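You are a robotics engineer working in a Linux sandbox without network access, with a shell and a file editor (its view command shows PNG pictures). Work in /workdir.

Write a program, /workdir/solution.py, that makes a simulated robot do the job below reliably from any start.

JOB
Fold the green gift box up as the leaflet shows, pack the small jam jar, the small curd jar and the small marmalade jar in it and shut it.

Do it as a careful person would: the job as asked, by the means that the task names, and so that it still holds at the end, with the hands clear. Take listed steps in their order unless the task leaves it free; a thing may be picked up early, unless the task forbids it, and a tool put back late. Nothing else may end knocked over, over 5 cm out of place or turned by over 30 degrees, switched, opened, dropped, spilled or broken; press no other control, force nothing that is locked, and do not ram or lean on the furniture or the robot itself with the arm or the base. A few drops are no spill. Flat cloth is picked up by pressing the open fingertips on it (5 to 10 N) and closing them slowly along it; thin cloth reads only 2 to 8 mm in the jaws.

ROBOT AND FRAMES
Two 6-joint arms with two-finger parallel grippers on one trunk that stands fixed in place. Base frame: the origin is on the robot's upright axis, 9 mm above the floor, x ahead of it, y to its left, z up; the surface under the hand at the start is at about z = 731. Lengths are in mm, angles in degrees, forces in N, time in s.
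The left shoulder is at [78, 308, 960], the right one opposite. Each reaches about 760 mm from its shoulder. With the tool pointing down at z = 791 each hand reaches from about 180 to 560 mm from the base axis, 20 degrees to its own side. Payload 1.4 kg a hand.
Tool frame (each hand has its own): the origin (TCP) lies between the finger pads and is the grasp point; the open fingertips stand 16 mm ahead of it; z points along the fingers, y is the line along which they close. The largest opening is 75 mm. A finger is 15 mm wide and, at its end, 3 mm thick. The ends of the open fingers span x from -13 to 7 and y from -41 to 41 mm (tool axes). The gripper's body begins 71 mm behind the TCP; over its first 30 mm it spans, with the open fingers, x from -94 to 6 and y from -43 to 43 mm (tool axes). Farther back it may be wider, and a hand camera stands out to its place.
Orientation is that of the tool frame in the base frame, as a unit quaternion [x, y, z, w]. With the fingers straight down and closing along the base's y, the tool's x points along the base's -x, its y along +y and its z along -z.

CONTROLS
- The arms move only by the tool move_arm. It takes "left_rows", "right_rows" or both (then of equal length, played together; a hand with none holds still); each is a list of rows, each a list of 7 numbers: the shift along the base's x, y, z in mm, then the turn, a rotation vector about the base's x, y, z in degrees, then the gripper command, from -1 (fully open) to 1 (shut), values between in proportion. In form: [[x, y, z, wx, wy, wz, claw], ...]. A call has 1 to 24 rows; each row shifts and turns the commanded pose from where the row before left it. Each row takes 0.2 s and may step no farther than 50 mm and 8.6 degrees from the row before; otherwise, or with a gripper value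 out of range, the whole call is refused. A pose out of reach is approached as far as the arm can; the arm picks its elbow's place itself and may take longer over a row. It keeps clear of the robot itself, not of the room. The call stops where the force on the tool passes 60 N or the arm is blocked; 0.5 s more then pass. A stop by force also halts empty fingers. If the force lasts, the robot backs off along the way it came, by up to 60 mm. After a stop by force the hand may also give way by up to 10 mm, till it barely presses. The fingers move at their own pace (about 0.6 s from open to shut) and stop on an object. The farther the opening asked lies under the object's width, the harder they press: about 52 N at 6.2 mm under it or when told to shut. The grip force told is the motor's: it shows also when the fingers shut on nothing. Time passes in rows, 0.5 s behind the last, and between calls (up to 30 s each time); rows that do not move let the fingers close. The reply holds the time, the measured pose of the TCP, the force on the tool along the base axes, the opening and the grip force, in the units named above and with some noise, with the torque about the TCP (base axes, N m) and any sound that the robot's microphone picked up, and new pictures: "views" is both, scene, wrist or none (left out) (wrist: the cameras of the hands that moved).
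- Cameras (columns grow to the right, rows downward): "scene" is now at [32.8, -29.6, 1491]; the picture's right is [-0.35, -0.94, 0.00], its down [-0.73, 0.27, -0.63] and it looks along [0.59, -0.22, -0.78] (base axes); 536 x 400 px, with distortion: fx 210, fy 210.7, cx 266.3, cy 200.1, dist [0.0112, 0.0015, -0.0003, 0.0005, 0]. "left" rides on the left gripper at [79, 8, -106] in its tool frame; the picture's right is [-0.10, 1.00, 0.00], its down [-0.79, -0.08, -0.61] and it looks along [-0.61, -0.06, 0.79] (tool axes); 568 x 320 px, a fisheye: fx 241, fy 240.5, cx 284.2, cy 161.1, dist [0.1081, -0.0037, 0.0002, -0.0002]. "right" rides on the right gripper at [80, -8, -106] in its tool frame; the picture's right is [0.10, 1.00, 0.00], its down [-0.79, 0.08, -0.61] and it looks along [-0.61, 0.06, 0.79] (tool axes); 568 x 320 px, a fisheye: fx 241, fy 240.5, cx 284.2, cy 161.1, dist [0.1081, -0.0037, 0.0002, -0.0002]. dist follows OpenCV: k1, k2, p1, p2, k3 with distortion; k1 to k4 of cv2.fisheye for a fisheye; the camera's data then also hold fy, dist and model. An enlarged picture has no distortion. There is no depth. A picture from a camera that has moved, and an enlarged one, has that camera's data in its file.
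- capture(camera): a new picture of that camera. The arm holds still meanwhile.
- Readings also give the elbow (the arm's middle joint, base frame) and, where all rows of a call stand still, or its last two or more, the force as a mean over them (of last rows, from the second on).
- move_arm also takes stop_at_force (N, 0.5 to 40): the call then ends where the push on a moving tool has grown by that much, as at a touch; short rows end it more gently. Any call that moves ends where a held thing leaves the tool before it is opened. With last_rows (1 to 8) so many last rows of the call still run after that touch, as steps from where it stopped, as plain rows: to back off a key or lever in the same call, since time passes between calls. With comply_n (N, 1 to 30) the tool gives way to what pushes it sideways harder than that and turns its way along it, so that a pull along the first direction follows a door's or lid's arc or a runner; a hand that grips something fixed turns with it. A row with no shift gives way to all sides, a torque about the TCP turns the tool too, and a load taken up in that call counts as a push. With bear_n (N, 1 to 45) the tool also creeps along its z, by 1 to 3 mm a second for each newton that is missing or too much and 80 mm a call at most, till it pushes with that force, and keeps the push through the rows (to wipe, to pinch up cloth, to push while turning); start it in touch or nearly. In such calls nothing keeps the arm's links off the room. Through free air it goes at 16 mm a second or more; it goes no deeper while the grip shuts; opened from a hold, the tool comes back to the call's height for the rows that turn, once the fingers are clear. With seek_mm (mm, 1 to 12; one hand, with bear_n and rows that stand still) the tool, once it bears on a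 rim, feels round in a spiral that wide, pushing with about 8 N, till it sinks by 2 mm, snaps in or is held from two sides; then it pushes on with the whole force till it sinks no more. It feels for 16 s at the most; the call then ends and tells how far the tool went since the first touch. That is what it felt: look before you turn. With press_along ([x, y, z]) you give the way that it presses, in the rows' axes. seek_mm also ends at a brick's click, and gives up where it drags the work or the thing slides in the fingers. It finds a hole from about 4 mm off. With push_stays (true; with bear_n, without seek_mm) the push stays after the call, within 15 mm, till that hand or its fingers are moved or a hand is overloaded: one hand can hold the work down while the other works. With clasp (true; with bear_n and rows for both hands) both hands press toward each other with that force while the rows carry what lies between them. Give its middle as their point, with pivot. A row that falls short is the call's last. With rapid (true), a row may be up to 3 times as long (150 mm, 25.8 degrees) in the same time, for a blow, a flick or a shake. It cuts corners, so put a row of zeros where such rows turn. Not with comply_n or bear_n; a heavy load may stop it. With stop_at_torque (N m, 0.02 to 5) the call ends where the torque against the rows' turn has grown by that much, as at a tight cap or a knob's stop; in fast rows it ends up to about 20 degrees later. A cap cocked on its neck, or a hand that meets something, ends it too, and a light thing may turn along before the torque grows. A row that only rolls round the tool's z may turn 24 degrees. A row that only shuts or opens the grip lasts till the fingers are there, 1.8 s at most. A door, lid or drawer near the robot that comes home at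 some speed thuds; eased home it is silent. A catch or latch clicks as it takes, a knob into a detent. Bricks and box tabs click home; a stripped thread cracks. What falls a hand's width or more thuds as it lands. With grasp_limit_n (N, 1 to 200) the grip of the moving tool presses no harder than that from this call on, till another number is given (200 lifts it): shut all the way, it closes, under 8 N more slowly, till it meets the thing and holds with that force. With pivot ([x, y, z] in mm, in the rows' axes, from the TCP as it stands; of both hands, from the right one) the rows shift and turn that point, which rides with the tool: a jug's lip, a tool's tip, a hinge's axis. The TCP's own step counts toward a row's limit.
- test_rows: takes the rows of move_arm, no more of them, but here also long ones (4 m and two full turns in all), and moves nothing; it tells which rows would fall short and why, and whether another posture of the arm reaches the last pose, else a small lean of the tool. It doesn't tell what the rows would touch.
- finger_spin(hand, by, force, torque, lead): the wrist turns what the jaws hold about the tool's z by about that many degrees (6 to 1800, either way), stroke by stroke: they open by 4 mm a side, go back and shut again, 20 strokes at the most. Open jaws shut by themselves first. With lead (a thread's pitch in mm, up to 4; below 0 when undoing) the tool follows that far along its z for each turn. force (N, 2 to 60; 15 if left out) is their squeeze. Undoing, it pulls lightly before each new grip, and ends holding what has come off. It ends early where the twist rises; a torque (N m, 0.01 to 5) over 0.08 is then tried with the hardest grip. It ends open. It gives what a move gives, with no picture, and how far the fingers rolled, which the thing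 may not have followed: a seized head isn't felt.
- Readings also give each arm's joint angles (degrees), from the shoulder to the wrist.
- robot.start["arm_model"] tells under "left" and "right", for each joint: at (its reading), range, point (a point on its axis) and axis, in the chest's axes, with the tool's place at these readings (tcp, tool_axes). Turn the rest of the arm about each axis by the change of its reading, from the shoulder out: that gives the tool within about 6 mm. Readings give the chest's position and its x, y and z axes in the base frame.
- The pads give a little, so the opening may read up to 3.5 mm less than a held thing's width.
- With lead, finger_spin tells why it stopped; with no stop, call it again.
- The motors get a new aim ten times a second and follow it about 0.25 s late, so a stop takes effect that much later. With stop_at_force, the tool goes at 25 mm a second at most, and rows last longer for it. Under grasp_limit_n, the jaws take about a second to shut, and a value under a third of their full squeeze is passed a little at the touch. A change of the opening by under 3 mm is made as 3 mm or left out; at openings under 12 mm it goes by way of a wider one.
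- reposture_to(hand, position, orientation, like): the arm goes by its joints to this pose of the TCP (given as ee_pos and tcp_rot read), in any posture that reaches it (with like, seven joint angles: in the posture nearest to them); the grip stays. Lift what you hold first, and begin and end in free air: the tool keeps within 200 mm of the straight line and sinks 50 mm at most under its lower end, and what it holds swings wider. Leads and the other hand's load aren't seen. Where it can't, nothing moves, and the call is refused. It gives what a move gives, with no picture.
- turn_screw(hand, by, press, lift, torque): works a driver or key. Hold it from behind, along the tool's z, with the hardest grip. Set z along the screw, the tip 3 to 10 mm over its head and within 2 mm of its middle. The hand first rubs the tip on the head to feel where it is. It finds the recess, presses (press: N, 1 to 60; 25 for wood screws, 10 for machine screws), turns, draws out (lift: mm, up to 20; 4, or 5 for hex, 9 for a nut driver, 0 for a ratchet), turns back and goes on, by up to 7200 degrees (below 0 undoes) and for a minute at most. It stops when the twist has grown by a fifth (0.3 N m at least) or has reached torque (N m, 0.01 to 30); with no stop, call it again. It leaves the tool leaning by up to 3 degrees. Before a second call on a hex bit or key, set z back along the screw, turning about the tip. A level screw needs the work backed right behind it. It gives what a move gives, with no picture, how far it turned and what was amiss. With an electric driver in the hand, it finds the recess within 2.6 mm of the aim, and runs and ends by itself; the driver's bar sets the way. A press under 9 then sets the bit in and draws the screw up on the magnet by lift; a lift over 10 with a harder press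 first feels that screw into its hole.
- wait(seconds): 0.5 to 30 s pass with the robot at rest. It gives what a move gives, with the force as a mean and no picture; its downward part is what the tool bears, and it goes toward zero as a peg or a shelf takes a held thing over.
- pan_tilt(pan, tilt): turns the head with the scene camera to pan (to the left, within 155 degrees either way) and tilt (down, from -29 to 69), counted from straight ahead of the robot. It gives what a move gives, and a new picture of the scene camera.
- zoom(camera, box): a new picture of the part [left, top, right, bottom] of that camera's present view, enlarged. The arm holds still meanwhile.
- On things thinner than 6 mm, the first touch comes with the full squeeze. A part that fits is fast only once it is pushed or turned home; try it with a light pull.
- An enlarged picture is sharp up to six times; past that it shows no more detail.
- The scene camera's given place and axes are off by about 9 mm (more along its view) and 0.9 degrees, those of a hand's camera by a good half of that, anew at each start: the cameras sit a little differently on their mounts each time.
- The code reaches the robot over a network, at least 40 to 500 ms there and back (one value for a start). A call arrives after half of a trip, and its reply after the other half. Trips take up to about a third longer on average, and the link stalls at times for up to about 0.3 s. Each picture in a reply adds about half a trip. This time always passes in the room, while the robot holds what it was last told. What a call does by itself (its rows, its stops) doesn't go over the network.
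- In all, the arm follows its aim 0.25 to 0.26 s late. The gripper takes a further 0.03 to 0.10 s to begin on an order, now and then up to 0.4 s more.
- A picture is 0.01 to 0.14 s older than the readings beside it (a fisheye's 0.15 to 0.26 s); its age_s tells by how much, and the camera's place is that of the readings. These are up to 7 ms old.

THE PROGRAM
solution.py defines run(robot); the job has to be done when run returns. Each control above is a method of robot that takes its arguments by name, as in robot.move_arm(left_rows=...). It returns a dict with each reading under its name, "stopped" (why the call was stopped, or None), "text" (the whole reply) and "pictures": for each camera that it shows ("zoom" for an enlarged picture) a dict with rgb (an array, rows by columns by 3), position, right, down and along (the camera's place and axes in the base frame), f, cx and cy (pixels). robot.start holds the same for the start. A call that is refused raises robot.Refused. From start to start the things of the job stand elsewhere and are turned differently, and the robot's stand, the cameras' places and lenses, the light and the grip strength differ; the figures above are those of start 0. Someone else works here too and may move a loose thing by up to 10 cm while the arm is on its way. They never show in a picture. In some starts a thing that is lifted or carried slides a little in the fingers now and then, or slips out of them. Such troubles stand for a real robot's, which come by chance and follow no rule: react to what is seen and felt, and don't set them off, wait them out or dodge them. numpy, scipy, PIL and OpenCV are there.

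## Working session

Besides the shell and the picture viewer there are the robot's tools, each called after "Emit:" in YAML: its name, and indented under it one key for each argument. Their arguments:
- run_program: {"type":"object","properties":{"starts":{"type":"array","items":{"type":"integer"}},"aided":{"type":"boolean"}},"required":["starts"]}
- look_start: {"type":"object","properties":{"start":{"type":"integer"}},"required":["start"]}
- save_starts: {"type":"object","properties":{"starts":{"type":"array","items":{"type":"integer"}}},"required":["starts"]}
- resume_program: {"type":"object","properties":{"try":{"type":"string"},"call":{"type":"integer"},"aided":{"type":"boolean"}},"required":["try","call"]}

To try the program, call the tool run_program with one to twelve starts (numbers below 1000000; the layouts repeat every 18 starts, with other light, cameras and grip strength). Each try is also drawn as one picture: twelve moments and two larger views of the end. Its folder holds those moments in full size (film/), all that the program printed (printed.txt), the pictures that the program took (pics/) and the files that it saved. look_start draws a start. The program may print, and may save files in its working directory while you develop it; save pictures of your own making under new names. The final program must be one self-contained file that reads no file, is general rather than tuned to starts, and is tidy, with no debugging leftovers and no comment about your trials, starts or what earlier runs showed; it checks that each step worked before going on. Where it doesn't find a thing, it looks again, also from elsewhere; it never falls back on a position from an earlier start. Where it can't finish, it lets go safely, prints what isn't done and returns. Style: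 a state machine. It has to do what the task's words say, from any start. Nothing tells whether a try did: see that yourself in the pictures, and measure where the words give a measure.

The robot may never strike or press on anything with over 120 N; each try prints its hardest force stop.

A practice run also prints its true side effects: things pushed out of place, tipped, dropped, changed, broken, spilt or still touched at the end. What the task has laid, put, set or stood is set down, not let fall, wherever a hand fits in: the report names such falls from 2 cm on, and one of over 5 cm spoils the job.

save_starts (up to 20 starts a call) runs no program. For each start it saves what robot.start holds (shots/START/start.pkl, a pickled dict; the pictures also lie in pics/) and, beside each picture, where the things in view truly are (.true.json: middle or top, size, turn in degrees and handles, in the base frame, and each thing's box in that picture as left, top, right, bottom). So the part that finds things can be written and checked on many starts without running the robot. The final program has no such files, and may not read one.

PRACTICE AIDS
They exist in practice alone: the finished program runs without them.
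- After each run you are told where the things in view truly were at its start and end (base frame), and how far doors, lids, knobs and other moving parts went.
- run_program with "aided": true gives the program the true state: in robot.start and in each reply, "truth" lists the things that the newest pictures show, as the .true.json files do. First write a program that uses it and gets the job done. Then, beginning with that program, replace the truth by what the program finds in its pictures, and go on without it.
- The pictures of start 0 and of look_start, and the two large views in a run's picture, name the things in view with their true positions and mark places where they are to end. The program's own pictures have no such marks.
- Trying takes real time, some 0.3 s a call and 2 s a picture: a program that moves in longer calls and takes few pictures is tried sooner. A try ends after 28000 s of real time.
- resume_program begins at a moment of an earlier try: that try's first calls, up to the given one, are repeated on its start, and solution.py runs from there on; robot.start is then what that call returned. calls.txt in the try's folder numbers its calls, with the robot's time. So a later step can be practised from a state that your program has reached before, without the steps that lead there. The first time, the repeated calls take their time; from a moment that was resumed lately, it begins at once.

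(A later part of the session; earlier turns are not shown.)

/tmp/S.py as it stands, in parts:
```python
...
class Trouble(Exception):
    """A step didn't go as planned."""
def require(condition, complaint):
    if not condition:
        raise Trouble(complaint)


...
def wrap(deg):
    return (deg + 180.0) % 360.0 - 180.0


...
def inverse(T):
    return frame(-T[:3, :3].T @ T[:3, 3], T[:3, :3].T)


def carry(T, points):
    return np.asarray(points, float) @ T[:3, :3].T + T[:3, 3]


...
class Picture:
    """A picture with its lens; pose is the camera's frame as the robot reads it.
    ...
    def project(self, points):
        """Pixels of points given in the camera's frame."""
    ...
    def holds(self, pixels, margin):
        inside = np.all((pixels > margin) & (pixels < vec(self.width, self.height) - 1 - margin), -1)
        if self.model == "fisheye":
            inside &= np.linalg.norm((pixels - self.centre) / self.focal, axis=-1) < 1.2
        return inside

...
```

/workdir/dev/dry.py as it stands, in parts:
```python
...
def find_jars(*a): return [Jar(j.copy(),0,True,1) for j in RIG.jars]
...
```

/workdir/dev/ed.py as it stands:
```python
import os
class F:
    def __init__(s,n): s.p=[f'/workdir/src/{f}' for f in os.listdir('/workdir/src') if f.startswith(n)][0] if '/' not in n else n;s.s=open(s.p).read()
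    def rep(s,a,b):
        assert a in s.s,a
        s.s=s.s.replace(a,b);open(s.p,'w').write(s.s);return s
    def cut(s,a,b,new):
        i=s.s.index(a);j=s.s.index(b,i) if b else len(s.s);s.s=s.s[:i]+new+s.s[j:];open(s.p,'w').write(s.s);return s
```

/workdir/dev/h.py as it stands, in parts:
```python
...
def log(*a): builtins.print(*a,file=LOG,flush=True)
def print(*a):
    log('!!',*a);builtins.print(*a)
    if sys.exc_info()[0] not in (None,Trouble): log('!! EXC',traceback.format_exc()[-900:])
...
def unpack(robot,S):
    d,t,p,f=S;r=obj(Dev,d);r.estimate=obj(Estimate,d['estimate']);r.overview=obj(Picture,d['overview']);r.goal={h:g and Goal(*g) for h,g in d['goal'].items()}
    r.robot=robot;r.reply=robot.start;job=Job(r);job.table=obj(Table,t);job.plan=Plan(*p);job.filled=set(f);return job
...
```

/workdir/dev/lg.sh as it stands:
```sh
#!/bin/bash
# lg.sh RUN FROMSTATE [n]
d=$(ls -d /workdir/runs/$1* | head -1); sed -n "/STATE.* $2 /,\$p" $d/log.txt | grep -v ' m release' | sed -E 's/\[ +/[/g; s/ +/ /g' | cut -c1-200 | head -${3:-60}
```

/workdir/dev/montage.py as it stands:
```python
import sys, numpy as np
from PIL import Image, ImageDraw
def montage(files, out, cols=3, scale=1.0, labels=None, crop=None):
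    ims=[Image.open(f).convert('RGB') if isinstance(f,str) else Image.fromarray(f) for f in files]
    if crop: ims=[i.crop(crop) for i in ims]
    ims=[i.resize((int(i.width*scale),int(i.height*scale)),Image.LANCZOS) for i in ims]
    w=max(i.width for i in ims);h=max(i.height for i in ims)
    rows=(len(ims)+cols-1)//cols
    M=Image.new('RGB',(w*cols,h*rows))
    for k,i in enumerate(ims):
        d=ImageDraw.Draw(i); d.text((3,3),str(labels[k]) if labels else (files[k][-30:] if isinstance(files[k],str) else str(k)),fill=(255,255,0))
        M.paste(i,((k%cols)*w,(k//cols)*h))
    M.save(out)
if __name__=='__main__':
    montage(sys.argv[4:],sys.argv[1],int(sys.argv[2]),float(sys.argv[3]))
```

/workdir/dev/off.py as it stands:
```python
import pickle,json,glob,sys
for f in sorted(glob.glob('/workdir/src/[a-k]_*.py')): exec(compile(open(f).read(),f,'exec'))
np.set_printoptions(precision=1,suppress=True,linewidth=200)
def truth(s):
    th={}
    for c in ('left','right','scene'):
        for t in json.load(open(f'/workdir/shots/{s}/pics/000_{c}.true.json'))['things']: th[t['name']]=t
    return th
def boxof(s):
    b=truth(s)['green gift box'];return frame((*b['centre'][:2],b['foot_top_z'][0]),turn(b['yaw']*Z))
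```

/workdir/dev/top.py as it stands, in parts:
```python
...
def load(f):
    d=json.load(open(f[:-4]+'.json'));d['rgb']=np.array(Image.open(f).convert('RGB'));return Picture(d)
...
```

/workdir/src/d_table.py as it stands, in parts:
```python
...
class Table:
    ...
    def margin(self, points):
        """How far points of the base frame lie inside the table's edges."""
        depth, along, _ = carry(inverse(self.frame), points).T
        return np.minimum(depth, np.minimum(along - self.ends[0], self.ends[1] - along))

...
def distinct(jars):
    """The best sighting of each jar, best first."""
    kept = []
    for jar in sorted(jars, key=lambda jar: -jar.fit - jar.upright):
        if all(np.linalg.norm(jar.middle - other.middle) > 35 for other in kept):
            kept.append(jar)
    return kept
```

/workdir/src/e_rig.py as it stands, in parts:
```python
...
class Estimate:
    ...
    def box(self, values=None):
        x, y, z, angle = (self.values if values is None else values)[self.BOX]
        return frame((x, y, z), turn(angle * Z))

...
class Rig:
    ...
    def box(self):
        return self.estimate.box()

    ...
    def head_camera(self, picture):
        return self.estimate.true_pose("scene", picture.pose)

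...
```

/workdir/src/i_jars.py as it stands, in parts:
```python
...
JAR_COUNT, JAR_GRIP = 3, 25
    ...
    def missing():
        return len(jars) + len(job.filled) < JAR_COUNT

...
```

```bash
cd /workdir && p=runs/160_start105/pics; python3 dev/montage.py view/m.png 3 0.8 $p/005_scene.png $p/011_zoom.png $p/012_zoom.png $p/013_zoom.png $p/016_left.png; cat dev/lv.py | head -30
```

```text
# usage: lv.py run i j ... : overlays of looks (red: before, yellow: after)
exec(open('/workdir/dev/off.py').read())
def getpic(L):
    p=Picture.__new__(Picture);p.__dict__.update(L['pic']);p.rgb=p.rgb.astype(np.float32);return p
def after(L,change=None):
    c=L['out'][0] if change is None else change
    return nudged(L['camera'],c),{**L['folds'],**{n:L['folds'][n]+d for n,d in zip(L['free'],c[6:])}}
def draw(p,*states,S=2):
    im=cv2.resize(np.clip(p.rgb,0,255).astype(np.uint8),None,fx=S,fy=S,interpolation=cv2.INTER_CUBIC)
    for (cam,folds),col in zip(states,((255,0,0),(255,255,0))):
        for x,y in green_outline(p,cam,folds)[:,4:6]: cv2.circle(im,(int((x+.5)*S),int((y+.5)*S)),1,col,-1)
    return im
if __name__=='__main__':
    Ls=pickle.load(open(glob.glob(f'/workdir/runs/{sys.argv[1]}*/looks.pkl')[0],'rb'))
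    ims=[draw(getpic(Ls[int(i)]),(Ls[int(i)]['camera'],Ls[int(i)]['folds']),after(Ls[int(i)])) for i in sys.argv[2:]]
    im=np.concatenate(ims,0)
    cv2.imwrite('/workdir/view/lv.png',im[...,::-1])
```

View /workdir/view/m.png

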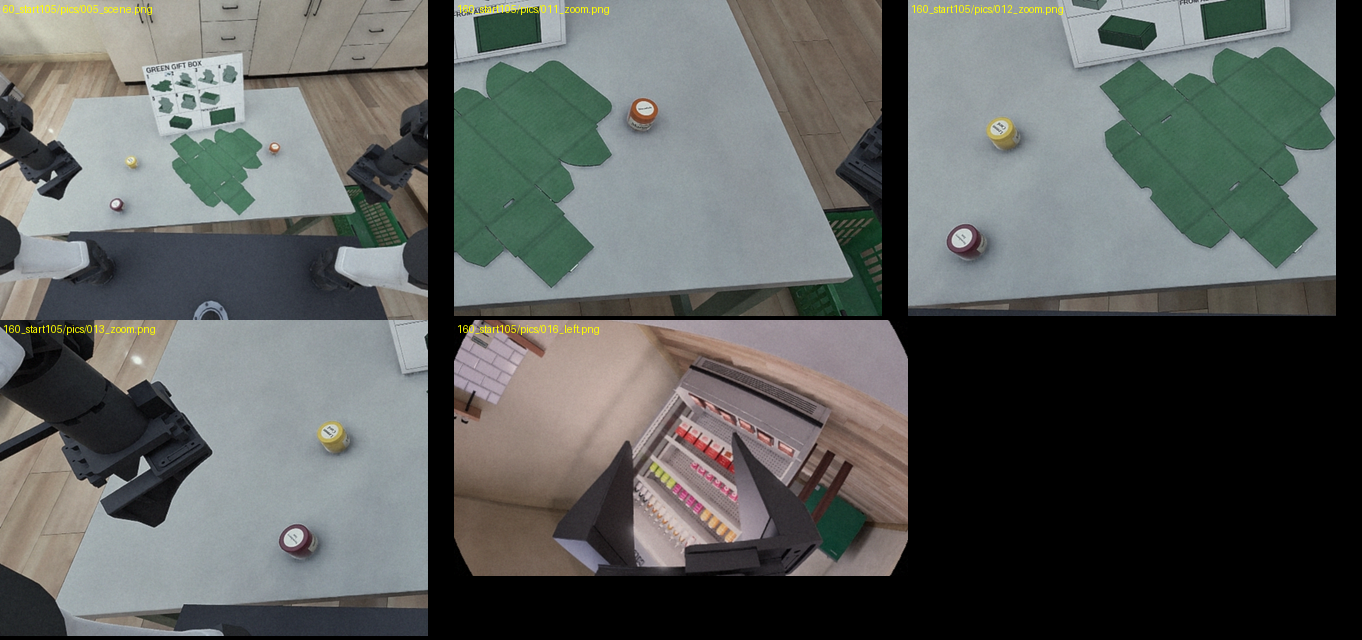

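```bash
cd /workdir && cat dev/off.py; cat src/b_cam.py | sed -n 1,104p; ls dev shots | head -80
```

```text
import pickle,json,glob,sys
for f in sorted(glob.glob('/workdir/src/[a-k]_*.py')): exec(compile(open(f).read(),f,'exec'))
np.set_printoptions(precision=1,suppress=True,linewidth=200)
def truth(s):
    th={}
    for c in ('left','right','scene'):
        for t in json.load(open(f'/workdir/shots/{s}/pics/000_{c}.true.json'))['things']: th[t['name']]=t
    return th
def boxof(s):
    b=truth(s)['green gift box'];return frame((*b['centre'][:2],b['foot_top_z'][0]),turn(b['yaw']*Z))


# ---------------------------------------------------------------- pictures

CARD_GREEN = 0.12  # the box's greenness until it has been measured


class Picture:
    """A picture with its lens; pose is the camera's frame as the robot reads it.

    gains take out the camera's colour cast, card is the greenness of the box.
    """

    def __init__(self, data, gains=1.0, card=CARD_GREEN):
        self.card = card
        self.rgb = (np.asarray(data["rgb"]) * gains).astype(np.float32)
        self.height, self.width = self.rgb.shape[:2]
        axes = np.column_stack([data["right"], data["down"], data["along"]])
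        self.pose = frame(data["position"], Rotation.from_matrix(axes).as_matrix())
        self.focal = vec(data["f"], data.get("fy", data["f"]))
        self.centre = vec(data["cx"], data["cy"])
        self.model = data.get("model")
        self.dist = np.asarray(data.get("dist", np.zeros(5)), float)

    def project(self, points):
        """Pixels of points given in the camera's frame."""
        x, y, z = np.asarray(points, float).T
        k = self.dist
        if self.model == "fisheye":
            radius = np.hypot(x, y) + 1e-9
            angle = np.minimum(np.arctan2(radius, z), 1.75)
            a2 = angle * angle
            scale = angle * (1 + a2 * (k[0] + a2 * (k[1] + a2 * (k[2] + a2 * k[3])))) / radius
            x, y = x * scale, y * scale
        else:
            z = np.maximum(z, 1.0)
            x, y = np.clip(x / z, -4, 4), np.clip(y / z, -4, 4)
            r2 = x * x + y * y
            scale = 1 + r2 * (k[0] + r2 * (k[1] + r2 * k[4]))
            x, y = (x * scale + 2 * k[2] * x * y + k[3] * (r2 + 2 * x * x),
                    y * scale + 2 * k[3] * x * y + k[2] * (r2 + 2 * y * y))
        return np.stack([x, y], -1) * self.focal + self.centre

    def rays(self, pixels):
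        """Unit directions, in the camera's frame, of the pixels."""
        pixels = np.asarray(pixels, float).reshape(-1, 1, 2)
        K = np.array([[self.focal[0], 0, self.centre[0]], [0, self.focal[1], self.centre[1]], [0, 0, 1]])
        undo = cv2.fisheye.undistortPoints if self.model == "fisheye" else cv2.undistortPoints
        rays = at_height(undo(pixels, K, self.dist)[:, 0], 1.0)
        return rays / np.linalg.norm(rays, axis=1, keepdims=True)

    def holds(self, pixels, margin):
        inside = np.all((pixels > margin) & (pixels < vec(self.width, self.height) - 1 - margin), -1)
        if self.model == "fisheye":
            inside &= np.linalg.norm((pixels - self.centre) / self.focal, axis=-1) < 1.2
        return inside

    def colours(self, pixels):
        return sample(self.rgb, pixels)

    def is_card(self, rgb):
        return greenness(rgb) > 0.6 * self.card


def sample(image, pixels):
    """Values of the image at an array of pixels whose last axis is (column, row)."""
    pixels = np.asarray(pixels, np.float32)
    if pixels.ndim == 2:
        return sample(image, pixels[:, None])[:, 0]
    return cv2.remap(image, pixels[..., 0], pixels[..., 1], cv2.INTER_LINEAR, borderMode=cv2.BORDER_REPLICATE)


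def greenness(rgb):
    """Well above 0 on the card, about 0 on anything grey."""
    r, g, b = np.moveaxis(rgb, -1, 0)
    return (g - 0.75 * r - 0.25 * b) / (g + r + 20.0)


def steepest_rise(profiles, offsets, allowed=True):
    """Where each row of profiles rises most, to a fraction of a step, and by how much."""
    rise = np.zeros_like(profiles)
    rise[:, 2:-2] = profiles[:, 4:] + profiles[:, 3:-1] - profiles[:, 1:-3] - profiles[:, :-4]
    best = np.clip(np.argmax(rise * allowed, 1), 1, len(offsets) - 2)
    rows = np.arange(len(profiles))
    before, peak, after = rise[rows, best - 1], rise[rows, best], rise[rows, best + 1]
    shift = np.clip(0.5 * (after - before) / np.maximum(2 * peak - before - after, 1e-6), -1, 1)
    strength = (rise * allowed)[rows, best]
    return offsets[best] + shift * (offsets[1] - offsets[0]), strength


def solve(residuals, values, spread, tolerance, rounds=3):
    """Robust least squares; spread is how far each value is expected to lie from zero."""
    values = np.array(values, float)
    for _ in range(rounds):
        error = residuals(values)
        jacobian = np.column_stack([(residuals(values + 1e-2 * step) - error) / 1e-2
                                    for step in np.eye(len(values))])
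        change = np.zeros(len(values))
        for _ in range(4):
            weight = 1 / (1 + ((error + jacobian @ change) / tolerance) ** 2) / tolerance ** 2
            information = jacobian.T @ (jacobian * weight[:, None]) + np.diag(1 / spread ** 2)
            change = -np.linalg.solve(information, jacobian.T @ (weight * error) + values / spread ** 2)
        values += change
    return values, np.linalg.inv(information)
dev:
base.py
body.pkl
c.sh
cal.pkl
cal1.py
cal2.py
chk.py
d_see_old.py
dry.py
e1.py
e10.py
e11.py
e12.py
e13.py
e14.py
e15.py
e16.py
e17.py
e18.py
e19.py
e2.py
e20.py
e21.py
e22.py
e23.py
e24.py
e25.py
e26.py
e27.py
e28.py
e29.py
e3.py
e30.py
e31.py
e32.py
e33.py
e34.py
e35.py
e36.py
e37.py
e38.py
e39.py
e4.py
e40.py
e41.py
e42.py
e43.py
e44.py
e45.py
e46.py
e47.py
e48.py
e49.py
e5.py
e50.py
e51.py
e52.py
e53.py
e54.py
e55.py
e56.py
e57.py
e6.py
e7.py
e8.py
e9.py
ed.py
fing.py
fing2.py
geo0.py
gr.py
h.py
jp.py
jr.py
kid.py
last.sh
lay.py
layouts.pkl
lg.sh
```

```bash
cd /workdir && cat dev/jr.py | head -50; cat dev/jp.py | head -30; cat runs/160_start105/pics/012_zoom.json | head -40; ls runs | sed 's/_.*//' | sort -n | uniq -c | awk '$1>4' | tr '\n' ' '; df -h . | tail -1
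```

```text
exec(open('/workdir/dev/off.py').read())
import os;os.chdir('/tmp');exec(open('/workdir/dev/h.py').read());print=builtins.print
class R: start={}
for run in sorted(glob.glob(f'/workdir/runs/{sys.argv[1]}*')):
    S=pickle.load(open(run+'/states.pkl','rb'));ks=[k for k in S if S[k][0]=='WINGS'] or [max(S)]
    r=unpack(R,S[ks[0]][1]).rig;out=[]
    for f in sorted(glob.glob(run+'/pics/*t.json')):
        h='left' if 'left' in f else 'right';d=json.load(open(f));d['rgb']=cv2.imread(f[:-4]+'png')[...,::-1]
        p=Picture(d,r.gains[h],r.card);H=r.estimate.true_pose(h,p.pose@inverse(r.nominal_mount[h]));cam=H@r.mount[h]
        if not 55<H[2,3]-r.box[2,3]<110 or np.linalg.norm(H[:2,3]-r.box[:2,3])<100: continue
        for j in find_jars(p,cam,r.box[2,3]):
            if np.linalg.norm(j.middle[:2]-H[:2,3])<45:
                c,ra=label_rim(p,cam,j.middle+20*Z);out.append(f"{f[-14:-5].strip('/')[:5]} h{j.hue:.0f}{'' if j.upright else '!'} {ra.mean():.2f}~{ra.std():.2f}")
    print(run[-7:],*out,sep=' | ')
exec(open('/workdir/dev/off.py').read())
import sys
for run in sorted(glob.glob(f'/workdir/runs/{sys.argv[1]}*')):
    for l in open(run+'/log.txt'):
        if l.startswith('STATE') and 'WINGS' in l:
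            x,y,a=map(float,re.search(r'box (\S+) (\S+) (\S+)',l).groups());B=frame((x,y,0),turn(a*Z))
            print(run[-7:],*sorted([carry(inverse(B),eval(m))[:2].round().tolist() for m in re.findall(r'\[[^]]*\]',l)]))
{"position": [29.7, 0.1, 1481.0], "right": [0.0008, -1.0, 0.0], "down": [-0.8483, -0.0006, -0.5296], "along": [0.5296, 0.0004, -0.8483], "f": 631.0, "cx": 376.5, "cy": 159.9, "age_s": 0.042}      8 098      12 110       5 120      12 122      12 129      12 139      10 140      12 143       8 146      12 160 /dev/vda        252G   11G   71G  14% /
```

```bash
cd /workdir && cat > dev/jb.py <<'E'
exec(open('/workdir/dev/off.py').read())
import os;os.chdir('/tmp');exec(open('/workdir/dev/h.py').read());print=builtins.print
class R: start={}
def cases(pats):
  for run in sorted(sum([glob.glob(f'/workdir/runs/{p}*') for p in pats],[])):
    try:
        S=pickle.load(open(run+'/states.pkl','rb'));k=[k for k in S if S[k][0]=='CLEAR'][0]
        job=unpack(R,S[k][1])
    except Exception as e: continue
    line=[l for l in open(run+'/log.txt') if l.startswith('STATE') and 'CLEAR' in l][0]
    T={n:np.array(eval(v)) for n,v in re.findall(r'(jam|cur|mar)(\[[^]]*\])',line)}
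    zs=[f for f in sorted(glob.glob(run+'/pics/*zoom.json'))][1:4];ps=[]
    for f in zs:
        d=json.load(open(f));d['rgb']=cv2.imread(f[:-4]+'png')[...,::-1];ps.append(Picture(d,job.rig.gains['scene'],job.rig.card))
    yield run.split('/')[-1],job,T,ps
if __name__=='__main__':
  for name,job,T,ps in cases(sys.argv[1:]):
    r=job.rig;js=[]
    for p in ps: js+=[j for j in find_jars(p,r.head_camera(p),r.box[2,3]) if job.table.margin(j.middle)>0 and j.middle[0]<850]
    js=distinct(js);out=[]
    for j in js:
        n=min(T,key=lambda n:np.linalg.norm(T[n]-j.middle));e=np.linalg.norm((T[n]-j.middle)[:2])
        out.append((n if e<30 else f'FALSE{j.middle[:2].round()}')+f" h{j.hue:.0f} {'U' if j.upright else '-'}{j.fit:.2f}")
    print(name,np.round(job.table.ends).astype(int),round(np.ptp(job.table.ends)),*out[:5],sep=' | ')
E
python3 dev/jb.py 160 143 140 139 129 122
```

```text
122_start36 | [-695  545] | 1240 | cur h43 U0.80 | jam h-8 U0.71 | mar h18 U0.69
122_start40 | [-705  540] | 1245 | mar h16 U0.91 | cur h44 U0.91 | jam h-3 U0.72
122_start41 | [-535  705] | 1240 | cur h46 U0.91 | mar h21 U0.77 | jam h-5 U0.70
122_start42 | [-710  535] | 1245 | mar h22 U0.84 | cur h50 U0.82 | jam h2 U0.67
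122_start43 | [-635  615] | 1250 | cur h39 U0.88 | jam h-19 U0.80 | mar h13 U0.79
122_start44 | [-605  640] | 1245 | cur h46 U0.92 | mar h18 U0.77 | jam h-3 U0.66
122_start47 | [-525  720] | 1245 | mar h13 U0.83 | cur h40 U0.78 | jam h-12 -0.58
122_start48 | [-520  725] | 1245 | cur h48 U0.94 | mar h23 U0.92 | jam h2 U0.82
122_start49 | [-640  830] | 1470 | mar h20 U0.89 | cur h48 U0.80 | jam h-9 U0.77 | FALSE[ -70. -685.] h37 -0.84 | FALSE[ 655. -587.] h32 -0.73
122_start50 | [-535  715] | 1250 | cur h46 U0.91 | mar h21 U0.85 | jam h3 U0.67
122_start51 | [-550  695] | 1245 | cur h40 U0.89 | jam h-20 U0.76 | mar h15 U0.75
122_start52 | [-655  590] | 1245 | mar h16 U0.87 | cur h46 U0.86 | jam h-12 U0.70
129_start55 | [-725  515] | 1240 | mar h14 U0.88 | cur h41 U0.87 | jam h-10 U0.68
129_start56 | [-675  570] | 1245 | cur h43 U0.90 | jam h-8 U0.70 | mar h17 U0.69
129_start57 | [-590  655] | 1245 | cur h54 U0.84 | mar h25 U0.81 | jam h6 U0.71
129_start59 | [-520  725] | 1245 | cur h42 U0.90 | mar h16 U0.77 | jam h-7 U0.66
129_start61 | [-645  600] | 1245 | cur h45 U0.90 | mar h20 U0.84 | jam h-7 U0.81
129_start63 | [-610  635] | 1245 | mar h21 U0.90 | cur h45 U0.87 | jam h-1 U0.74
129_start64 | [-570  670] | 1240 | mar h11 U0.91 | cur h40 U0.86 | jam h-10 U0.79
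129_start65 | [-515  710] | 1225 | mar h15 U0.84 | cur h41 U0.79 | jam h-5 -0.63
129_start67 | [-520  820] | 1340 | mar h21 U0.89 | cur h49 U0.78 | jam h5 U0.76
129_start68 | [-515  700] | 1215 | cur h45 U0.94 | mar h24 U0.89 | jam h4 U0.74
129_start71 | [-545  765] | 1310 | cur h52 U0.90 | mar h25 U0.87 | jam h-0 U0.75
129_start79 | [-645  595] | 1240 | cur h47 U0.91 | mar h25 U0.86 | jam h4 U0.80
139_start72 | [-705  540] | 1245 | cur h52 U0.82 | jam h7 U0.78 | mar h26 U0.71
139_start74 | [-660  585] | 1245 | cur h40 U0.90 | jam h-11 U0.75 | mar h15 U0.71
139_start75 | [-585  660] | 1245 | cur h45 U0.84 | mar h17 U0.83 | jam h-6 U0.73
139_start76 | [-695  540] | 1235 | mar h19 U0.93 | cur h47 U0.92 | jam h-1 U0.74
139_start77 | [-525  710] | 1235 | cur h43 U0.93 | mar h25 U0.85 | jam h8 U0.71
139_start78 | [-710  535] | 1245 | cur h41 U0.84 | mar h14 U0.84 | jam h-5 U0.65
139_start80 | [-610  640] | 1250 | cur h49 U0.91 | mar h22 U0.75 | jam h2 U0.67
139_start81 | [-610  640] | 1250 | mar h23 U0.93 | cur h47 U0.86 | jam h7 U0.79
139_start82 | [-570  670] | 1240 | mar h23 U0.92 | cur h51 U0.86 | jam h6 U0.81
139_start83 | [-525  720] | 1245 | mar h15 U0.83 | cur h44 U0.79 | jam h-7 -0.58
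139_start84 | [-535  720] | 1255 | cur h40 U0.91 | mar h10 U0.90 | jam h-17 U0.77
139_start87 | [-555  690] | 1245 | cur h51 U0.89 | mar h26 U0.75 | jam h-4 U0.74
140_start59 | [-520  725] | 1245 | cur h42 U0.89 | mar h16 U0.76 | jam h-7 U0.67
140_start75 | [-585  660] | 1245 | cur h45 U0.84 | mar h17 U0.82 | jam h-6 U0.72
140_start76 | [-695  545] | 1240 | cur h47 U0.94 | mar h19 U0.93 | jam h-1 U0.74
140_start77 | [-525  710] | 1235 | cur h43 U0.92 | mar h25 U0.83 | jam h8 U0.71
140_start78 | [-710  535] | 1245 | cur h41 U0.84 | mar h13 U0.84 | jam h-5 U0.65
140_start80 | [-610  640] | 1250 | cur h49 U0.92 | mar h23 U0.75 | jam h2 U0.66
140_start88 | [-640  590] | 1230 | mar h25 U0.87 | cur h51 U0.86 | jam h5 U0.72
140_start89 | [-540  705] | 1245 | cur h49 U0.92 | mar h25 U0.89 | jam h4 U0.78
140_start91 | [-725  520] | 1245 | cur h42 U0.88 | mar h12 U0.87 | jam h-8 U0.67
140_start93 | [-585  655] | 1240 | cur h40 U0.86 | mar h13 U0.83 | jam h-13 U0.70
143_start100 | [-580  665] | 1245 | mar h15 U0.90 | cur h43 U0.85 | jam h-8 U0.77
143_start101 | [-525  725] | 1250 | mar h21 U0.82 | cur h50 U0.73
143_start102 | [-520  720] | 1240 | cur h40 U0.92 | mar h13 U0.91 | jam h-11 U0.86
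143_start59 | [-520  725] | 1245 | cur h42 U0.89 | mar h17 U0.77 | jam h-7 U0.67
143_start76 | [-695  545] | 1240 | cur h47 U0.93 | mar h19 U0.93 | jam h-1 U0.74
143_start91 | [-725  520] | 1245 | cur h42 U0.89 | mar h12 U0.88 | jam h-8 U0.67
143_start94 | [-710  530] | 1240 | cur h42 U0.93 | mar h12 U0.93 | jam h-9 U0.72
143_start95 | [-525  715] | 1240 | cur h44 U0.90 | mar h20 U0.78 | jam h0 U0.68
143_start96 | [-715  530] | 1245 | mar h20 U0.83 | cur h51 U0.81 | jam h-5 U0.66
143_start97 | [-645  595] | 1240 | cur h44 U0.92 | mar h23 U0.91 | jam h2 U0.82
143_start98 | [-600  650] | 1250 | cur h41 U0.92 | mar h17 U0.76 | jam h-5 U0.67
143_start99 | [-600  645] | 1245 | mar h12 U0.90 | cur h39 U0.87 | jam h-8 U0.73
160_start105 | [-550  770] | 1320 | cur h42 U0.87 | mar h15 U0.72 | FALSE[615. 779.] h24 -0.69 | FALSE[712. 777.] h24 -0.63
160_start106 | [-645  590] | 1235 | mar h22 U0.90 | cur h43 U0.88 | jam h2 U0.74
160_start107 | [-545  700] | 1245 | cur h42 U0.93 | mar h18 U0.88 | jam h-7 U0.81
160_start108 | [-710  540] | 1250 | cur h48 U0.80 | jam h-1 U0.78 | mar h22 U0.69
160_start109 | [-715  520] | 1235 | cur h42 U0.89 | mar h15 U0.88 | jam h-11 U0.68
160_start110 | [-670  580] | 1250 | cur h41 U0.90 | jam h-11 U0.74 | mar h14 U0.71
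160_start111 | [-580  660] | 1240 | cur h37 U0.89 | mar h15 U0.86 | jam h-6 U0.75
160_start112 | [-710  535] | 1245 | cur h42 U0.91 | mar h9 U0.90 | jam h-16 U0.72
160_start113 | [-510  720] | 1230 | cur h47 U0.94 | mar h30 U0.87 | jam h15 U0.73
160_start114 | [-710  530] | 1240 | mar h21 U0.85 | cur h49 U0.82 | jam h4 U0.66
160_start115 | [-635  605] | 1240 | cur h42 U0.89 | mar h19 U0.81 | jam h-6 U0.78
160_start116 | [-605  640] | 1245 | cur h50 U0.89 | mar h21 U0.74 | jam h-3 U0.65
```

```bash
cd /workdir && cat > dev/jc.py <<'E'
exec(open('/workdir/dev/jb.py').read().split("if __name__")[0])
ims=[]
for name,job,T,ps in cases(sys.argv[1:]):
    r=job.rig
    for p in ps:
        cam=r.head_camera(p);u=p.project(carry(inverse(cam),T['jam'].astype(float)))
        if p.holds(u,5):
            x,y=u.astype(int);c=np.pad(p.rgb,((40,40),(40,40),(0,0)))[y:y+80,x:x+80]
            h,s,v=cv2.split(cv2.cvtColor(cv2.GaussianBlur(c,(3,3),0),cv2.COLOR_RGB2HSV));m=(s>0.33)&(s*v>16)
            print(name,u,m.sum(),np.percentile(wrap(h[m]),(10,50,90)) if m.any() else '',np.percentile(s[m],(10,50,90))*100 if m.any() else '',r.gains['scene']*100)
            ims.append(cv2.resize(np.clip(c,0,255).astype(np.uint8),None,fx=2,fy=2))
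cv2.imwrite('/workdir/view/m.png',np.concatenate(ims,1)[...,::-1])
E
python3 dev/jc.py 160_start105 143_start101 139_start83 129_start65 122_start47 122_start51
```

```text
122_start47 [254.2 257.6] 290 [-14.3 -11.9  -8.7] [37.2 53.6 61.9] [109.3 109.2 107.8]
122_start51 [ 53.  307.6] 678 [-23.5 -20.9 -12.7] [37.  41.1 56. ] [103.7  97.7  93.4]
122_start51 [362.4 278.9] 610 [-23.4 -21.2 -12.9] [36.9 41.3 56.5] [103.7  97.7  93.4]
129_start65 [148.6 269.7] 391 [-8.3 -5.7 -3.3] [39.3 60.1 69.6] [100.1 105.7 106.6]
139_start83 [247.2 262.8] 258 [-11.6  -8.6  -5.4] [37.3 48.6 58.8] [99.4 94.4 98.2]
143_start101 [184.  253.2] 11 [-10.7  -6.7  -4.2] [33.3 34.4 37.2] [106.9  93.6  97.7]
160_start105 [ 76.  309.2] 295 [-23.8 -17.  -12. ] [33.8 40.  52.2] [115.5 109.7 109.8]
160_start105 [376.  283.2] 268 [-24.2 -17.1 -11.7] [33.6 39.  51.1] [115.5 109.7 109.8]
```

View /workdir/view/m.png

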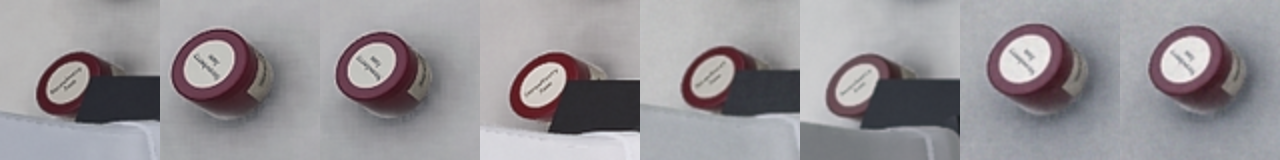

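```bash
cd /workdir && python3 - <<'E'
import sys
sys.path.insert(0,'dev')
from ed import F
F('d_t').rep("range(-12, 61, 8), (0.2, 0.33, 0.46)","range(-36, 69, 8), (0.2, 0.33, 0.46)")
F('i_').rep('''    def missing():
        return len(jars) + len(job.filled) < JAR_COUNT
''','''    def missing():
        return sum(jar.upright for jar in jars) + len(job.filled) < JAR_COUNT
''')
F('i_').rep('''        if not missing():
            return [jar.middle for jar in jars[:JAR_COUNT - len(job.filled)]]
    raise Trouble("a jar isn't in view")
''','''        if not missing():
            break
    require(len(jars) + len(job.filled) >= JAR_COUNT, "a jar isn't in view")
    return [jar.middle for jar in jars[:JAR_COUNT - len(job.filled)]]
''')
E
python3 dev/jb.py 160 143 146 139 129 122 110 120 098 | awk -F'|' '{n=0; for(i=4;i<=6;i++) if ($i ~ / U0/ && $i !~ /FALSE/) n++; if (n<3 || NF>6) print}'; python3 dev/jb.py 160_start105; dev/lg.sh 160_start115 PLACE | cut -c1-170 | head -90
```

```text
110_start11 | [-510  720] | 1230 | mar h27 U0.83 | cur h48 U0.77 | jam h-3 -0.55
120_start11 | [-515  720] | 1235 | mar h27 U0.83 | cur h48 U0.77 | jam h-3 -0.55
122_start47 | [-525  720] | 1245 | mar h13 U0.83 | cur h40 U0.78 | jam h-12 -0.58
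122_start49 | [-640  830] | 1470 | mar h20 U0.89 | cur h48 U0.80 | jam h-9 U0.77 | FALSE[ -70. -685.] h37 -0.84 | FALSE[ 655. -587.] h32 -0.73
129_start65 | [-515  710] | 1225 | mar h15 U0.84 | cur h41 U0.79 | jam h-5 -0.63
139_start83 | [-525  720] | 1245 | mar h15 U0.83 | cur h44 U0.79 | jam h-7 -0.58
143_start101 | [-525  725] | 1250 | mar h21 U0.82 | cur h50 U0.73
146_start101 | [-520  725] | 1245 | mar h21 U0.82 | cur h50 U0.73
160_start105 | [-550  770] | 1320 | cur h42 U0.87 | jam h-25 U0.74 | mar h15 U0.72 | FALSE[615. 779.] h24 -0.69 | FALSE[712. 777.] h24 -0.63
160_start105 | [-550  770] | 1320 | cur h42 U0.87 | jam h-25 U0.74 | mar h15 U0.72 | FALSE[615. 779.] h24 -0.69 | FALSE[712. 777.] h24 -0.63
STATE 26 PLACE box 503 78 137 jam[387, 382, 764] cur[610, 376, 764] mar[647, -303, 764]
 27 m slide_blank L[0 -123 77] lag[0 0 -5] F[-1 0 -2] w0.0 R[-92 219 68] lag[-1 0 2] F[0 0 0] w0.0
 28 look slide_blank l #3 189/190 err[5. 3.4] 1.4
 29 look slide_blank r #4 247/257 err[3.9 4.5] 1.2
 30 m slide_blank L[1 -121 12] lag[-1 -2 1] F[0 0 -1] w0.0 R[-92 220 12] lag[-1 -1 0] F[0 0 -1] w0.0
 31 m slide_blank L[4 -119 2] lag[-4 -4 0] F[-1 0 -5] w0.0 R[-92 222 0] lag[-1 -3 0] F[0 0 -4] w0.0
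 32 m glide L[3 -113 1] lag[-3 5 0] F[-1 4 -4] w0.0 R[-83 215 0] lag[1 -4 0] F[2 -3 -4] w0.0
 33 m glide L[4 -113 1] lag[0 12 -1] F[1 5 -4] w0.0 R[-88 215 0] lag[-5 -2 -2] F[-2 -1 -3] w0.0
 34 m glide L[4 -112 2] lag[1 11 -2] F[1 6 -5] w0.0 R[-90 215 0] lag[-3 -2 -2] F[-2 -1 -3] w0.0
 35 m glide L[5 -104 1] lag[4 10 -3] F[2 6 -5] w0.0 R[-92 216 0] lag[-13 0 -3] F[-4 0 -4] w0.0
 36 m glide L[5 -103 1] lag[3 9 -3] F[2 7 -5] w0.0 R[-95 216 0] lag[-10 0 -4] F[-4 0 -4] w0.0
 37 m glide L[9 -96 1] lag[5 9 -3] F[4 7 -5] w0.0 R[-117 219 0] lag[3 -2 -4] F[-4 0 -4] w0.0
 38 m glide L[13 -87 1] lag[1 0 -3] F[4 7 -5] w0.0 R[-117 219 0] lag[3 -2 -4] F[-3 0 -4] w0.0
 39 look glance l #5 192/201 err[-2.8 0.4] 0.2
 40 m glide L[18 -80 1] lag[2 0 -3] F[4 7 -5] w0.0 R[-120 219 0] lag[-2 -1 -4] F[-3 0 -4] w0.0
 41 m glide L[20 -74 1] lag[6 3 -4] F[4 7 -5] w0.0 R[-127 219 0] lag[-3 -1 -4] F[-4 -1 -4] w0.0
 42 m glide L[37 -58 1] lag[-5 -6 -3] F[3 6 -6] w0.0 R[-138 220 1] lag[0 -1 -4] F[-4 -1 -4] w0.0
 43 m glide L[37 -57 1] lag[0 1 -4] F[3 7 -5] w0.0 R[-141 220 1] lag[-5 -1 -5] F[-4 -1 -4] w0.0
 44 look glance l #6 165/175 err[-2.3 -0.8] 0.0
 45 m glide L[52 -35 1] lag[-9 -12 -4] F[2 5 -6] w0.0 R[-159 218 1] lag[5 0 -5] F[-3 -1 -4] w0.0
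 46 m glide L[51 -35 2] lag[-3 -3 -5] F[2 5 -6] w0.0 R[-159 218 1] lag[-1 -1 -4] F[-4 -1 -4] w0.0
 47 m glide L[51 -35 2] lag[3 6 -5] F[1 6 -5] w0.0 R[-165 215 2] lag[-2 0 -5] F[-4 -2 -4] w0.0
 48 m glide L[52 -26 2] lag[7 6 -5] F[2 6 -5] w0.0 R[-171 212 1] lag[-3 1 -5] F[-4 -2 -4] w0.0
 49 look glance l #7 155/164 err[-5. -2.] 0.5
!! Trying to slide the blank within reach: a finger has lost its corner.
STATE 57 RECOVER box 434 31 152 
 58 m search_box L[431 -97 237] lag[-1 2 3] F[-1 1 3] w14.0 R[-154 563 240] lag[-3 -2 0] F[0 0 0] w14.0
 60 look search_box s #9 611/637 err[-0.9 8.2] 0.0
STATE 60 CLEAR box 434 31 152 jam[387, 382, 764] cur[610, 376, 764] mar[647, -303, 764]
 plan [445. 0.] -172 [450. 0.] -90 table 350 14 [-635. 605.] [473. -276. 127.]
 61 m jars_on_table L[350 -268 238] lag[-1 0 2] F[0 1 2] w14.0 R[-60 509 240] lag[-3 0 0] F[0 0 0] w14.0
STATE 64 PLACE box 434 31 152 jam[387, 382, 764] cur[610, 376, 764] mar[647, -303, 764]
 65 m slide_blank L[0 -121 69] lag[0 -2 1] F[0 0 0] w0.0 R[-132 120 73] lag[2 3 -3] F[0 0 -2] w0.0
 66 look slide_blank l #10 264/267 err[0.1 5.7] 0.1
 67 look slide_blank r #11 184/201 err[0.9 6.2] 0.2
 68 m slide_blank L[1 -122 10] lag[-1 -1 2] F[0 0 -1] w0.0 R[-127 124 10] lag[-3 -1 2] F[0 0 -1] w0.0
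 69 m slide_blank R[-131 125 8] lag[1 -2 4] F[0 0 1] w0.0
 70 m slide_blank R[-131 125 11] lag[1 -2 1] F[0 0 1] w0.0
 71 m slide_blank L[2 -122 -1] lag[-2 -1 1] F[0 0 -4] w0.0 R[-132 125 -1] lag[2 -2 1] F[0 0 -4] w0.0
 72 m glide L[1 -115 0] lag[-1 7 -1] F[-1 4 -4] w0.0 R[-105 113 -1] lag[-1 5 -1] F[3 -1 -3] w0.0
 73 m glide L[3 -114 1] lag[3 9 -2] F[2 4 -4] w0.0 R[-109 114 -1] lag[-3 1 0] F[-1 -1 -3] w0.0
 74 m glide L[8 -105 0] lag[4 4 -1] F[3 3 -3] w0.0 R[-112 111 -1] lag[-4 1 0] F[-1 -2 -2] w0.0
 75 m glide L[17 -96 0] lag[1 -1 -1] F[2 3 -4] w0.0 R[-118 110 -1] lag[-4 0 -1] F[-2 -1 -3] w0.0
 76 look glance l #12 107/128 err[2.5 4.4] 0.0
 77 m glide L[34 -84 1] lag[-12 -9 -3] F[1 2 -5] w0.0 R[-119 110 -1] lag[-8 -3 -1] F[-3 -2 -3] w0.0
 78 m glide L[33 -84 0] lag[-6 -4 -2] F[0 2 -5] w0.0 R[-120 109 -1] lag[-13 -6 -1] F[-4 -3 -3] w0.0
 79 m glide L[33 -84 0] lag[-6 -4 -2] F[0 2 -4] w0.0 R[-133 99 -1] lag[0 4 -1] F[-3 -3 -3] w0.0
 80 m glide L[33 -83 0] lag[0 0 -2] F[0 2 -4] w0.0 R[-135 98 0] lag[-3 2 -2] F[-3 -3 -3] w0.0
 81 m slide_blank L[32 -82 77] lag[1 -1 3] F[0 0 2] w0.0 R[-135 101 77] lag[0 -3 3] F[0 0 2] w0.0
 82 look slide_blank l #13 216/217 err[0.6 5.8] 0.4
 83 look slide_blank r #14 220/238 err[1.5 5.2] 0.4
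 84 m slide_blank L[0 -123 68] lag[0 0 2] F[-1 0 1] w0.0 R[-93 220 67] lag[0 -1 3] F[0 0 2] w0.0
 85 look slide_blank l #15 194/197 err[1.7 6.1] 0.4
 86 look slide_blank r #16 230/236 err[3. 4.4] 0.6
 87 m slide_blank L[1 -123 9] lag[-1 0 3] F[0 0 -1] w0.0 R[-90 221 10] lag[-3 -2 2] F[0 0 0] w0.0
 88 m slide_blank R[-93 220 12] lag[0 -1 0] F[0 0 0] w0.0
 89 m slide_blank L[0 -124 -2] lag[0 1 2] F[0 0 -4] w0.0 R[-94 220 -2] lag[1 -1 2] F[0 0 -3] w0.0
 90 m glide L[0 -116 -1] lag[0 8 0] F[0 5 -4] w0.0 R[-90 216 -1] lag[8 -5 -1] F[3 -3 -3] w0.0
 91 m glide L[1 -116 -2] lag[1 10 -1] F[1 5 -5] w0.0 R[-93 216 -1] lag[-1 -6 -1] F[-2 -2 -3] w0.0
 92 m glide L[1 -115 -1] lag[2 11 -3] F[2 6 -5] w0.0 R[-93 216 -1] lag[-12 -8 -3] F[-3 -3 -4] w0.0
```

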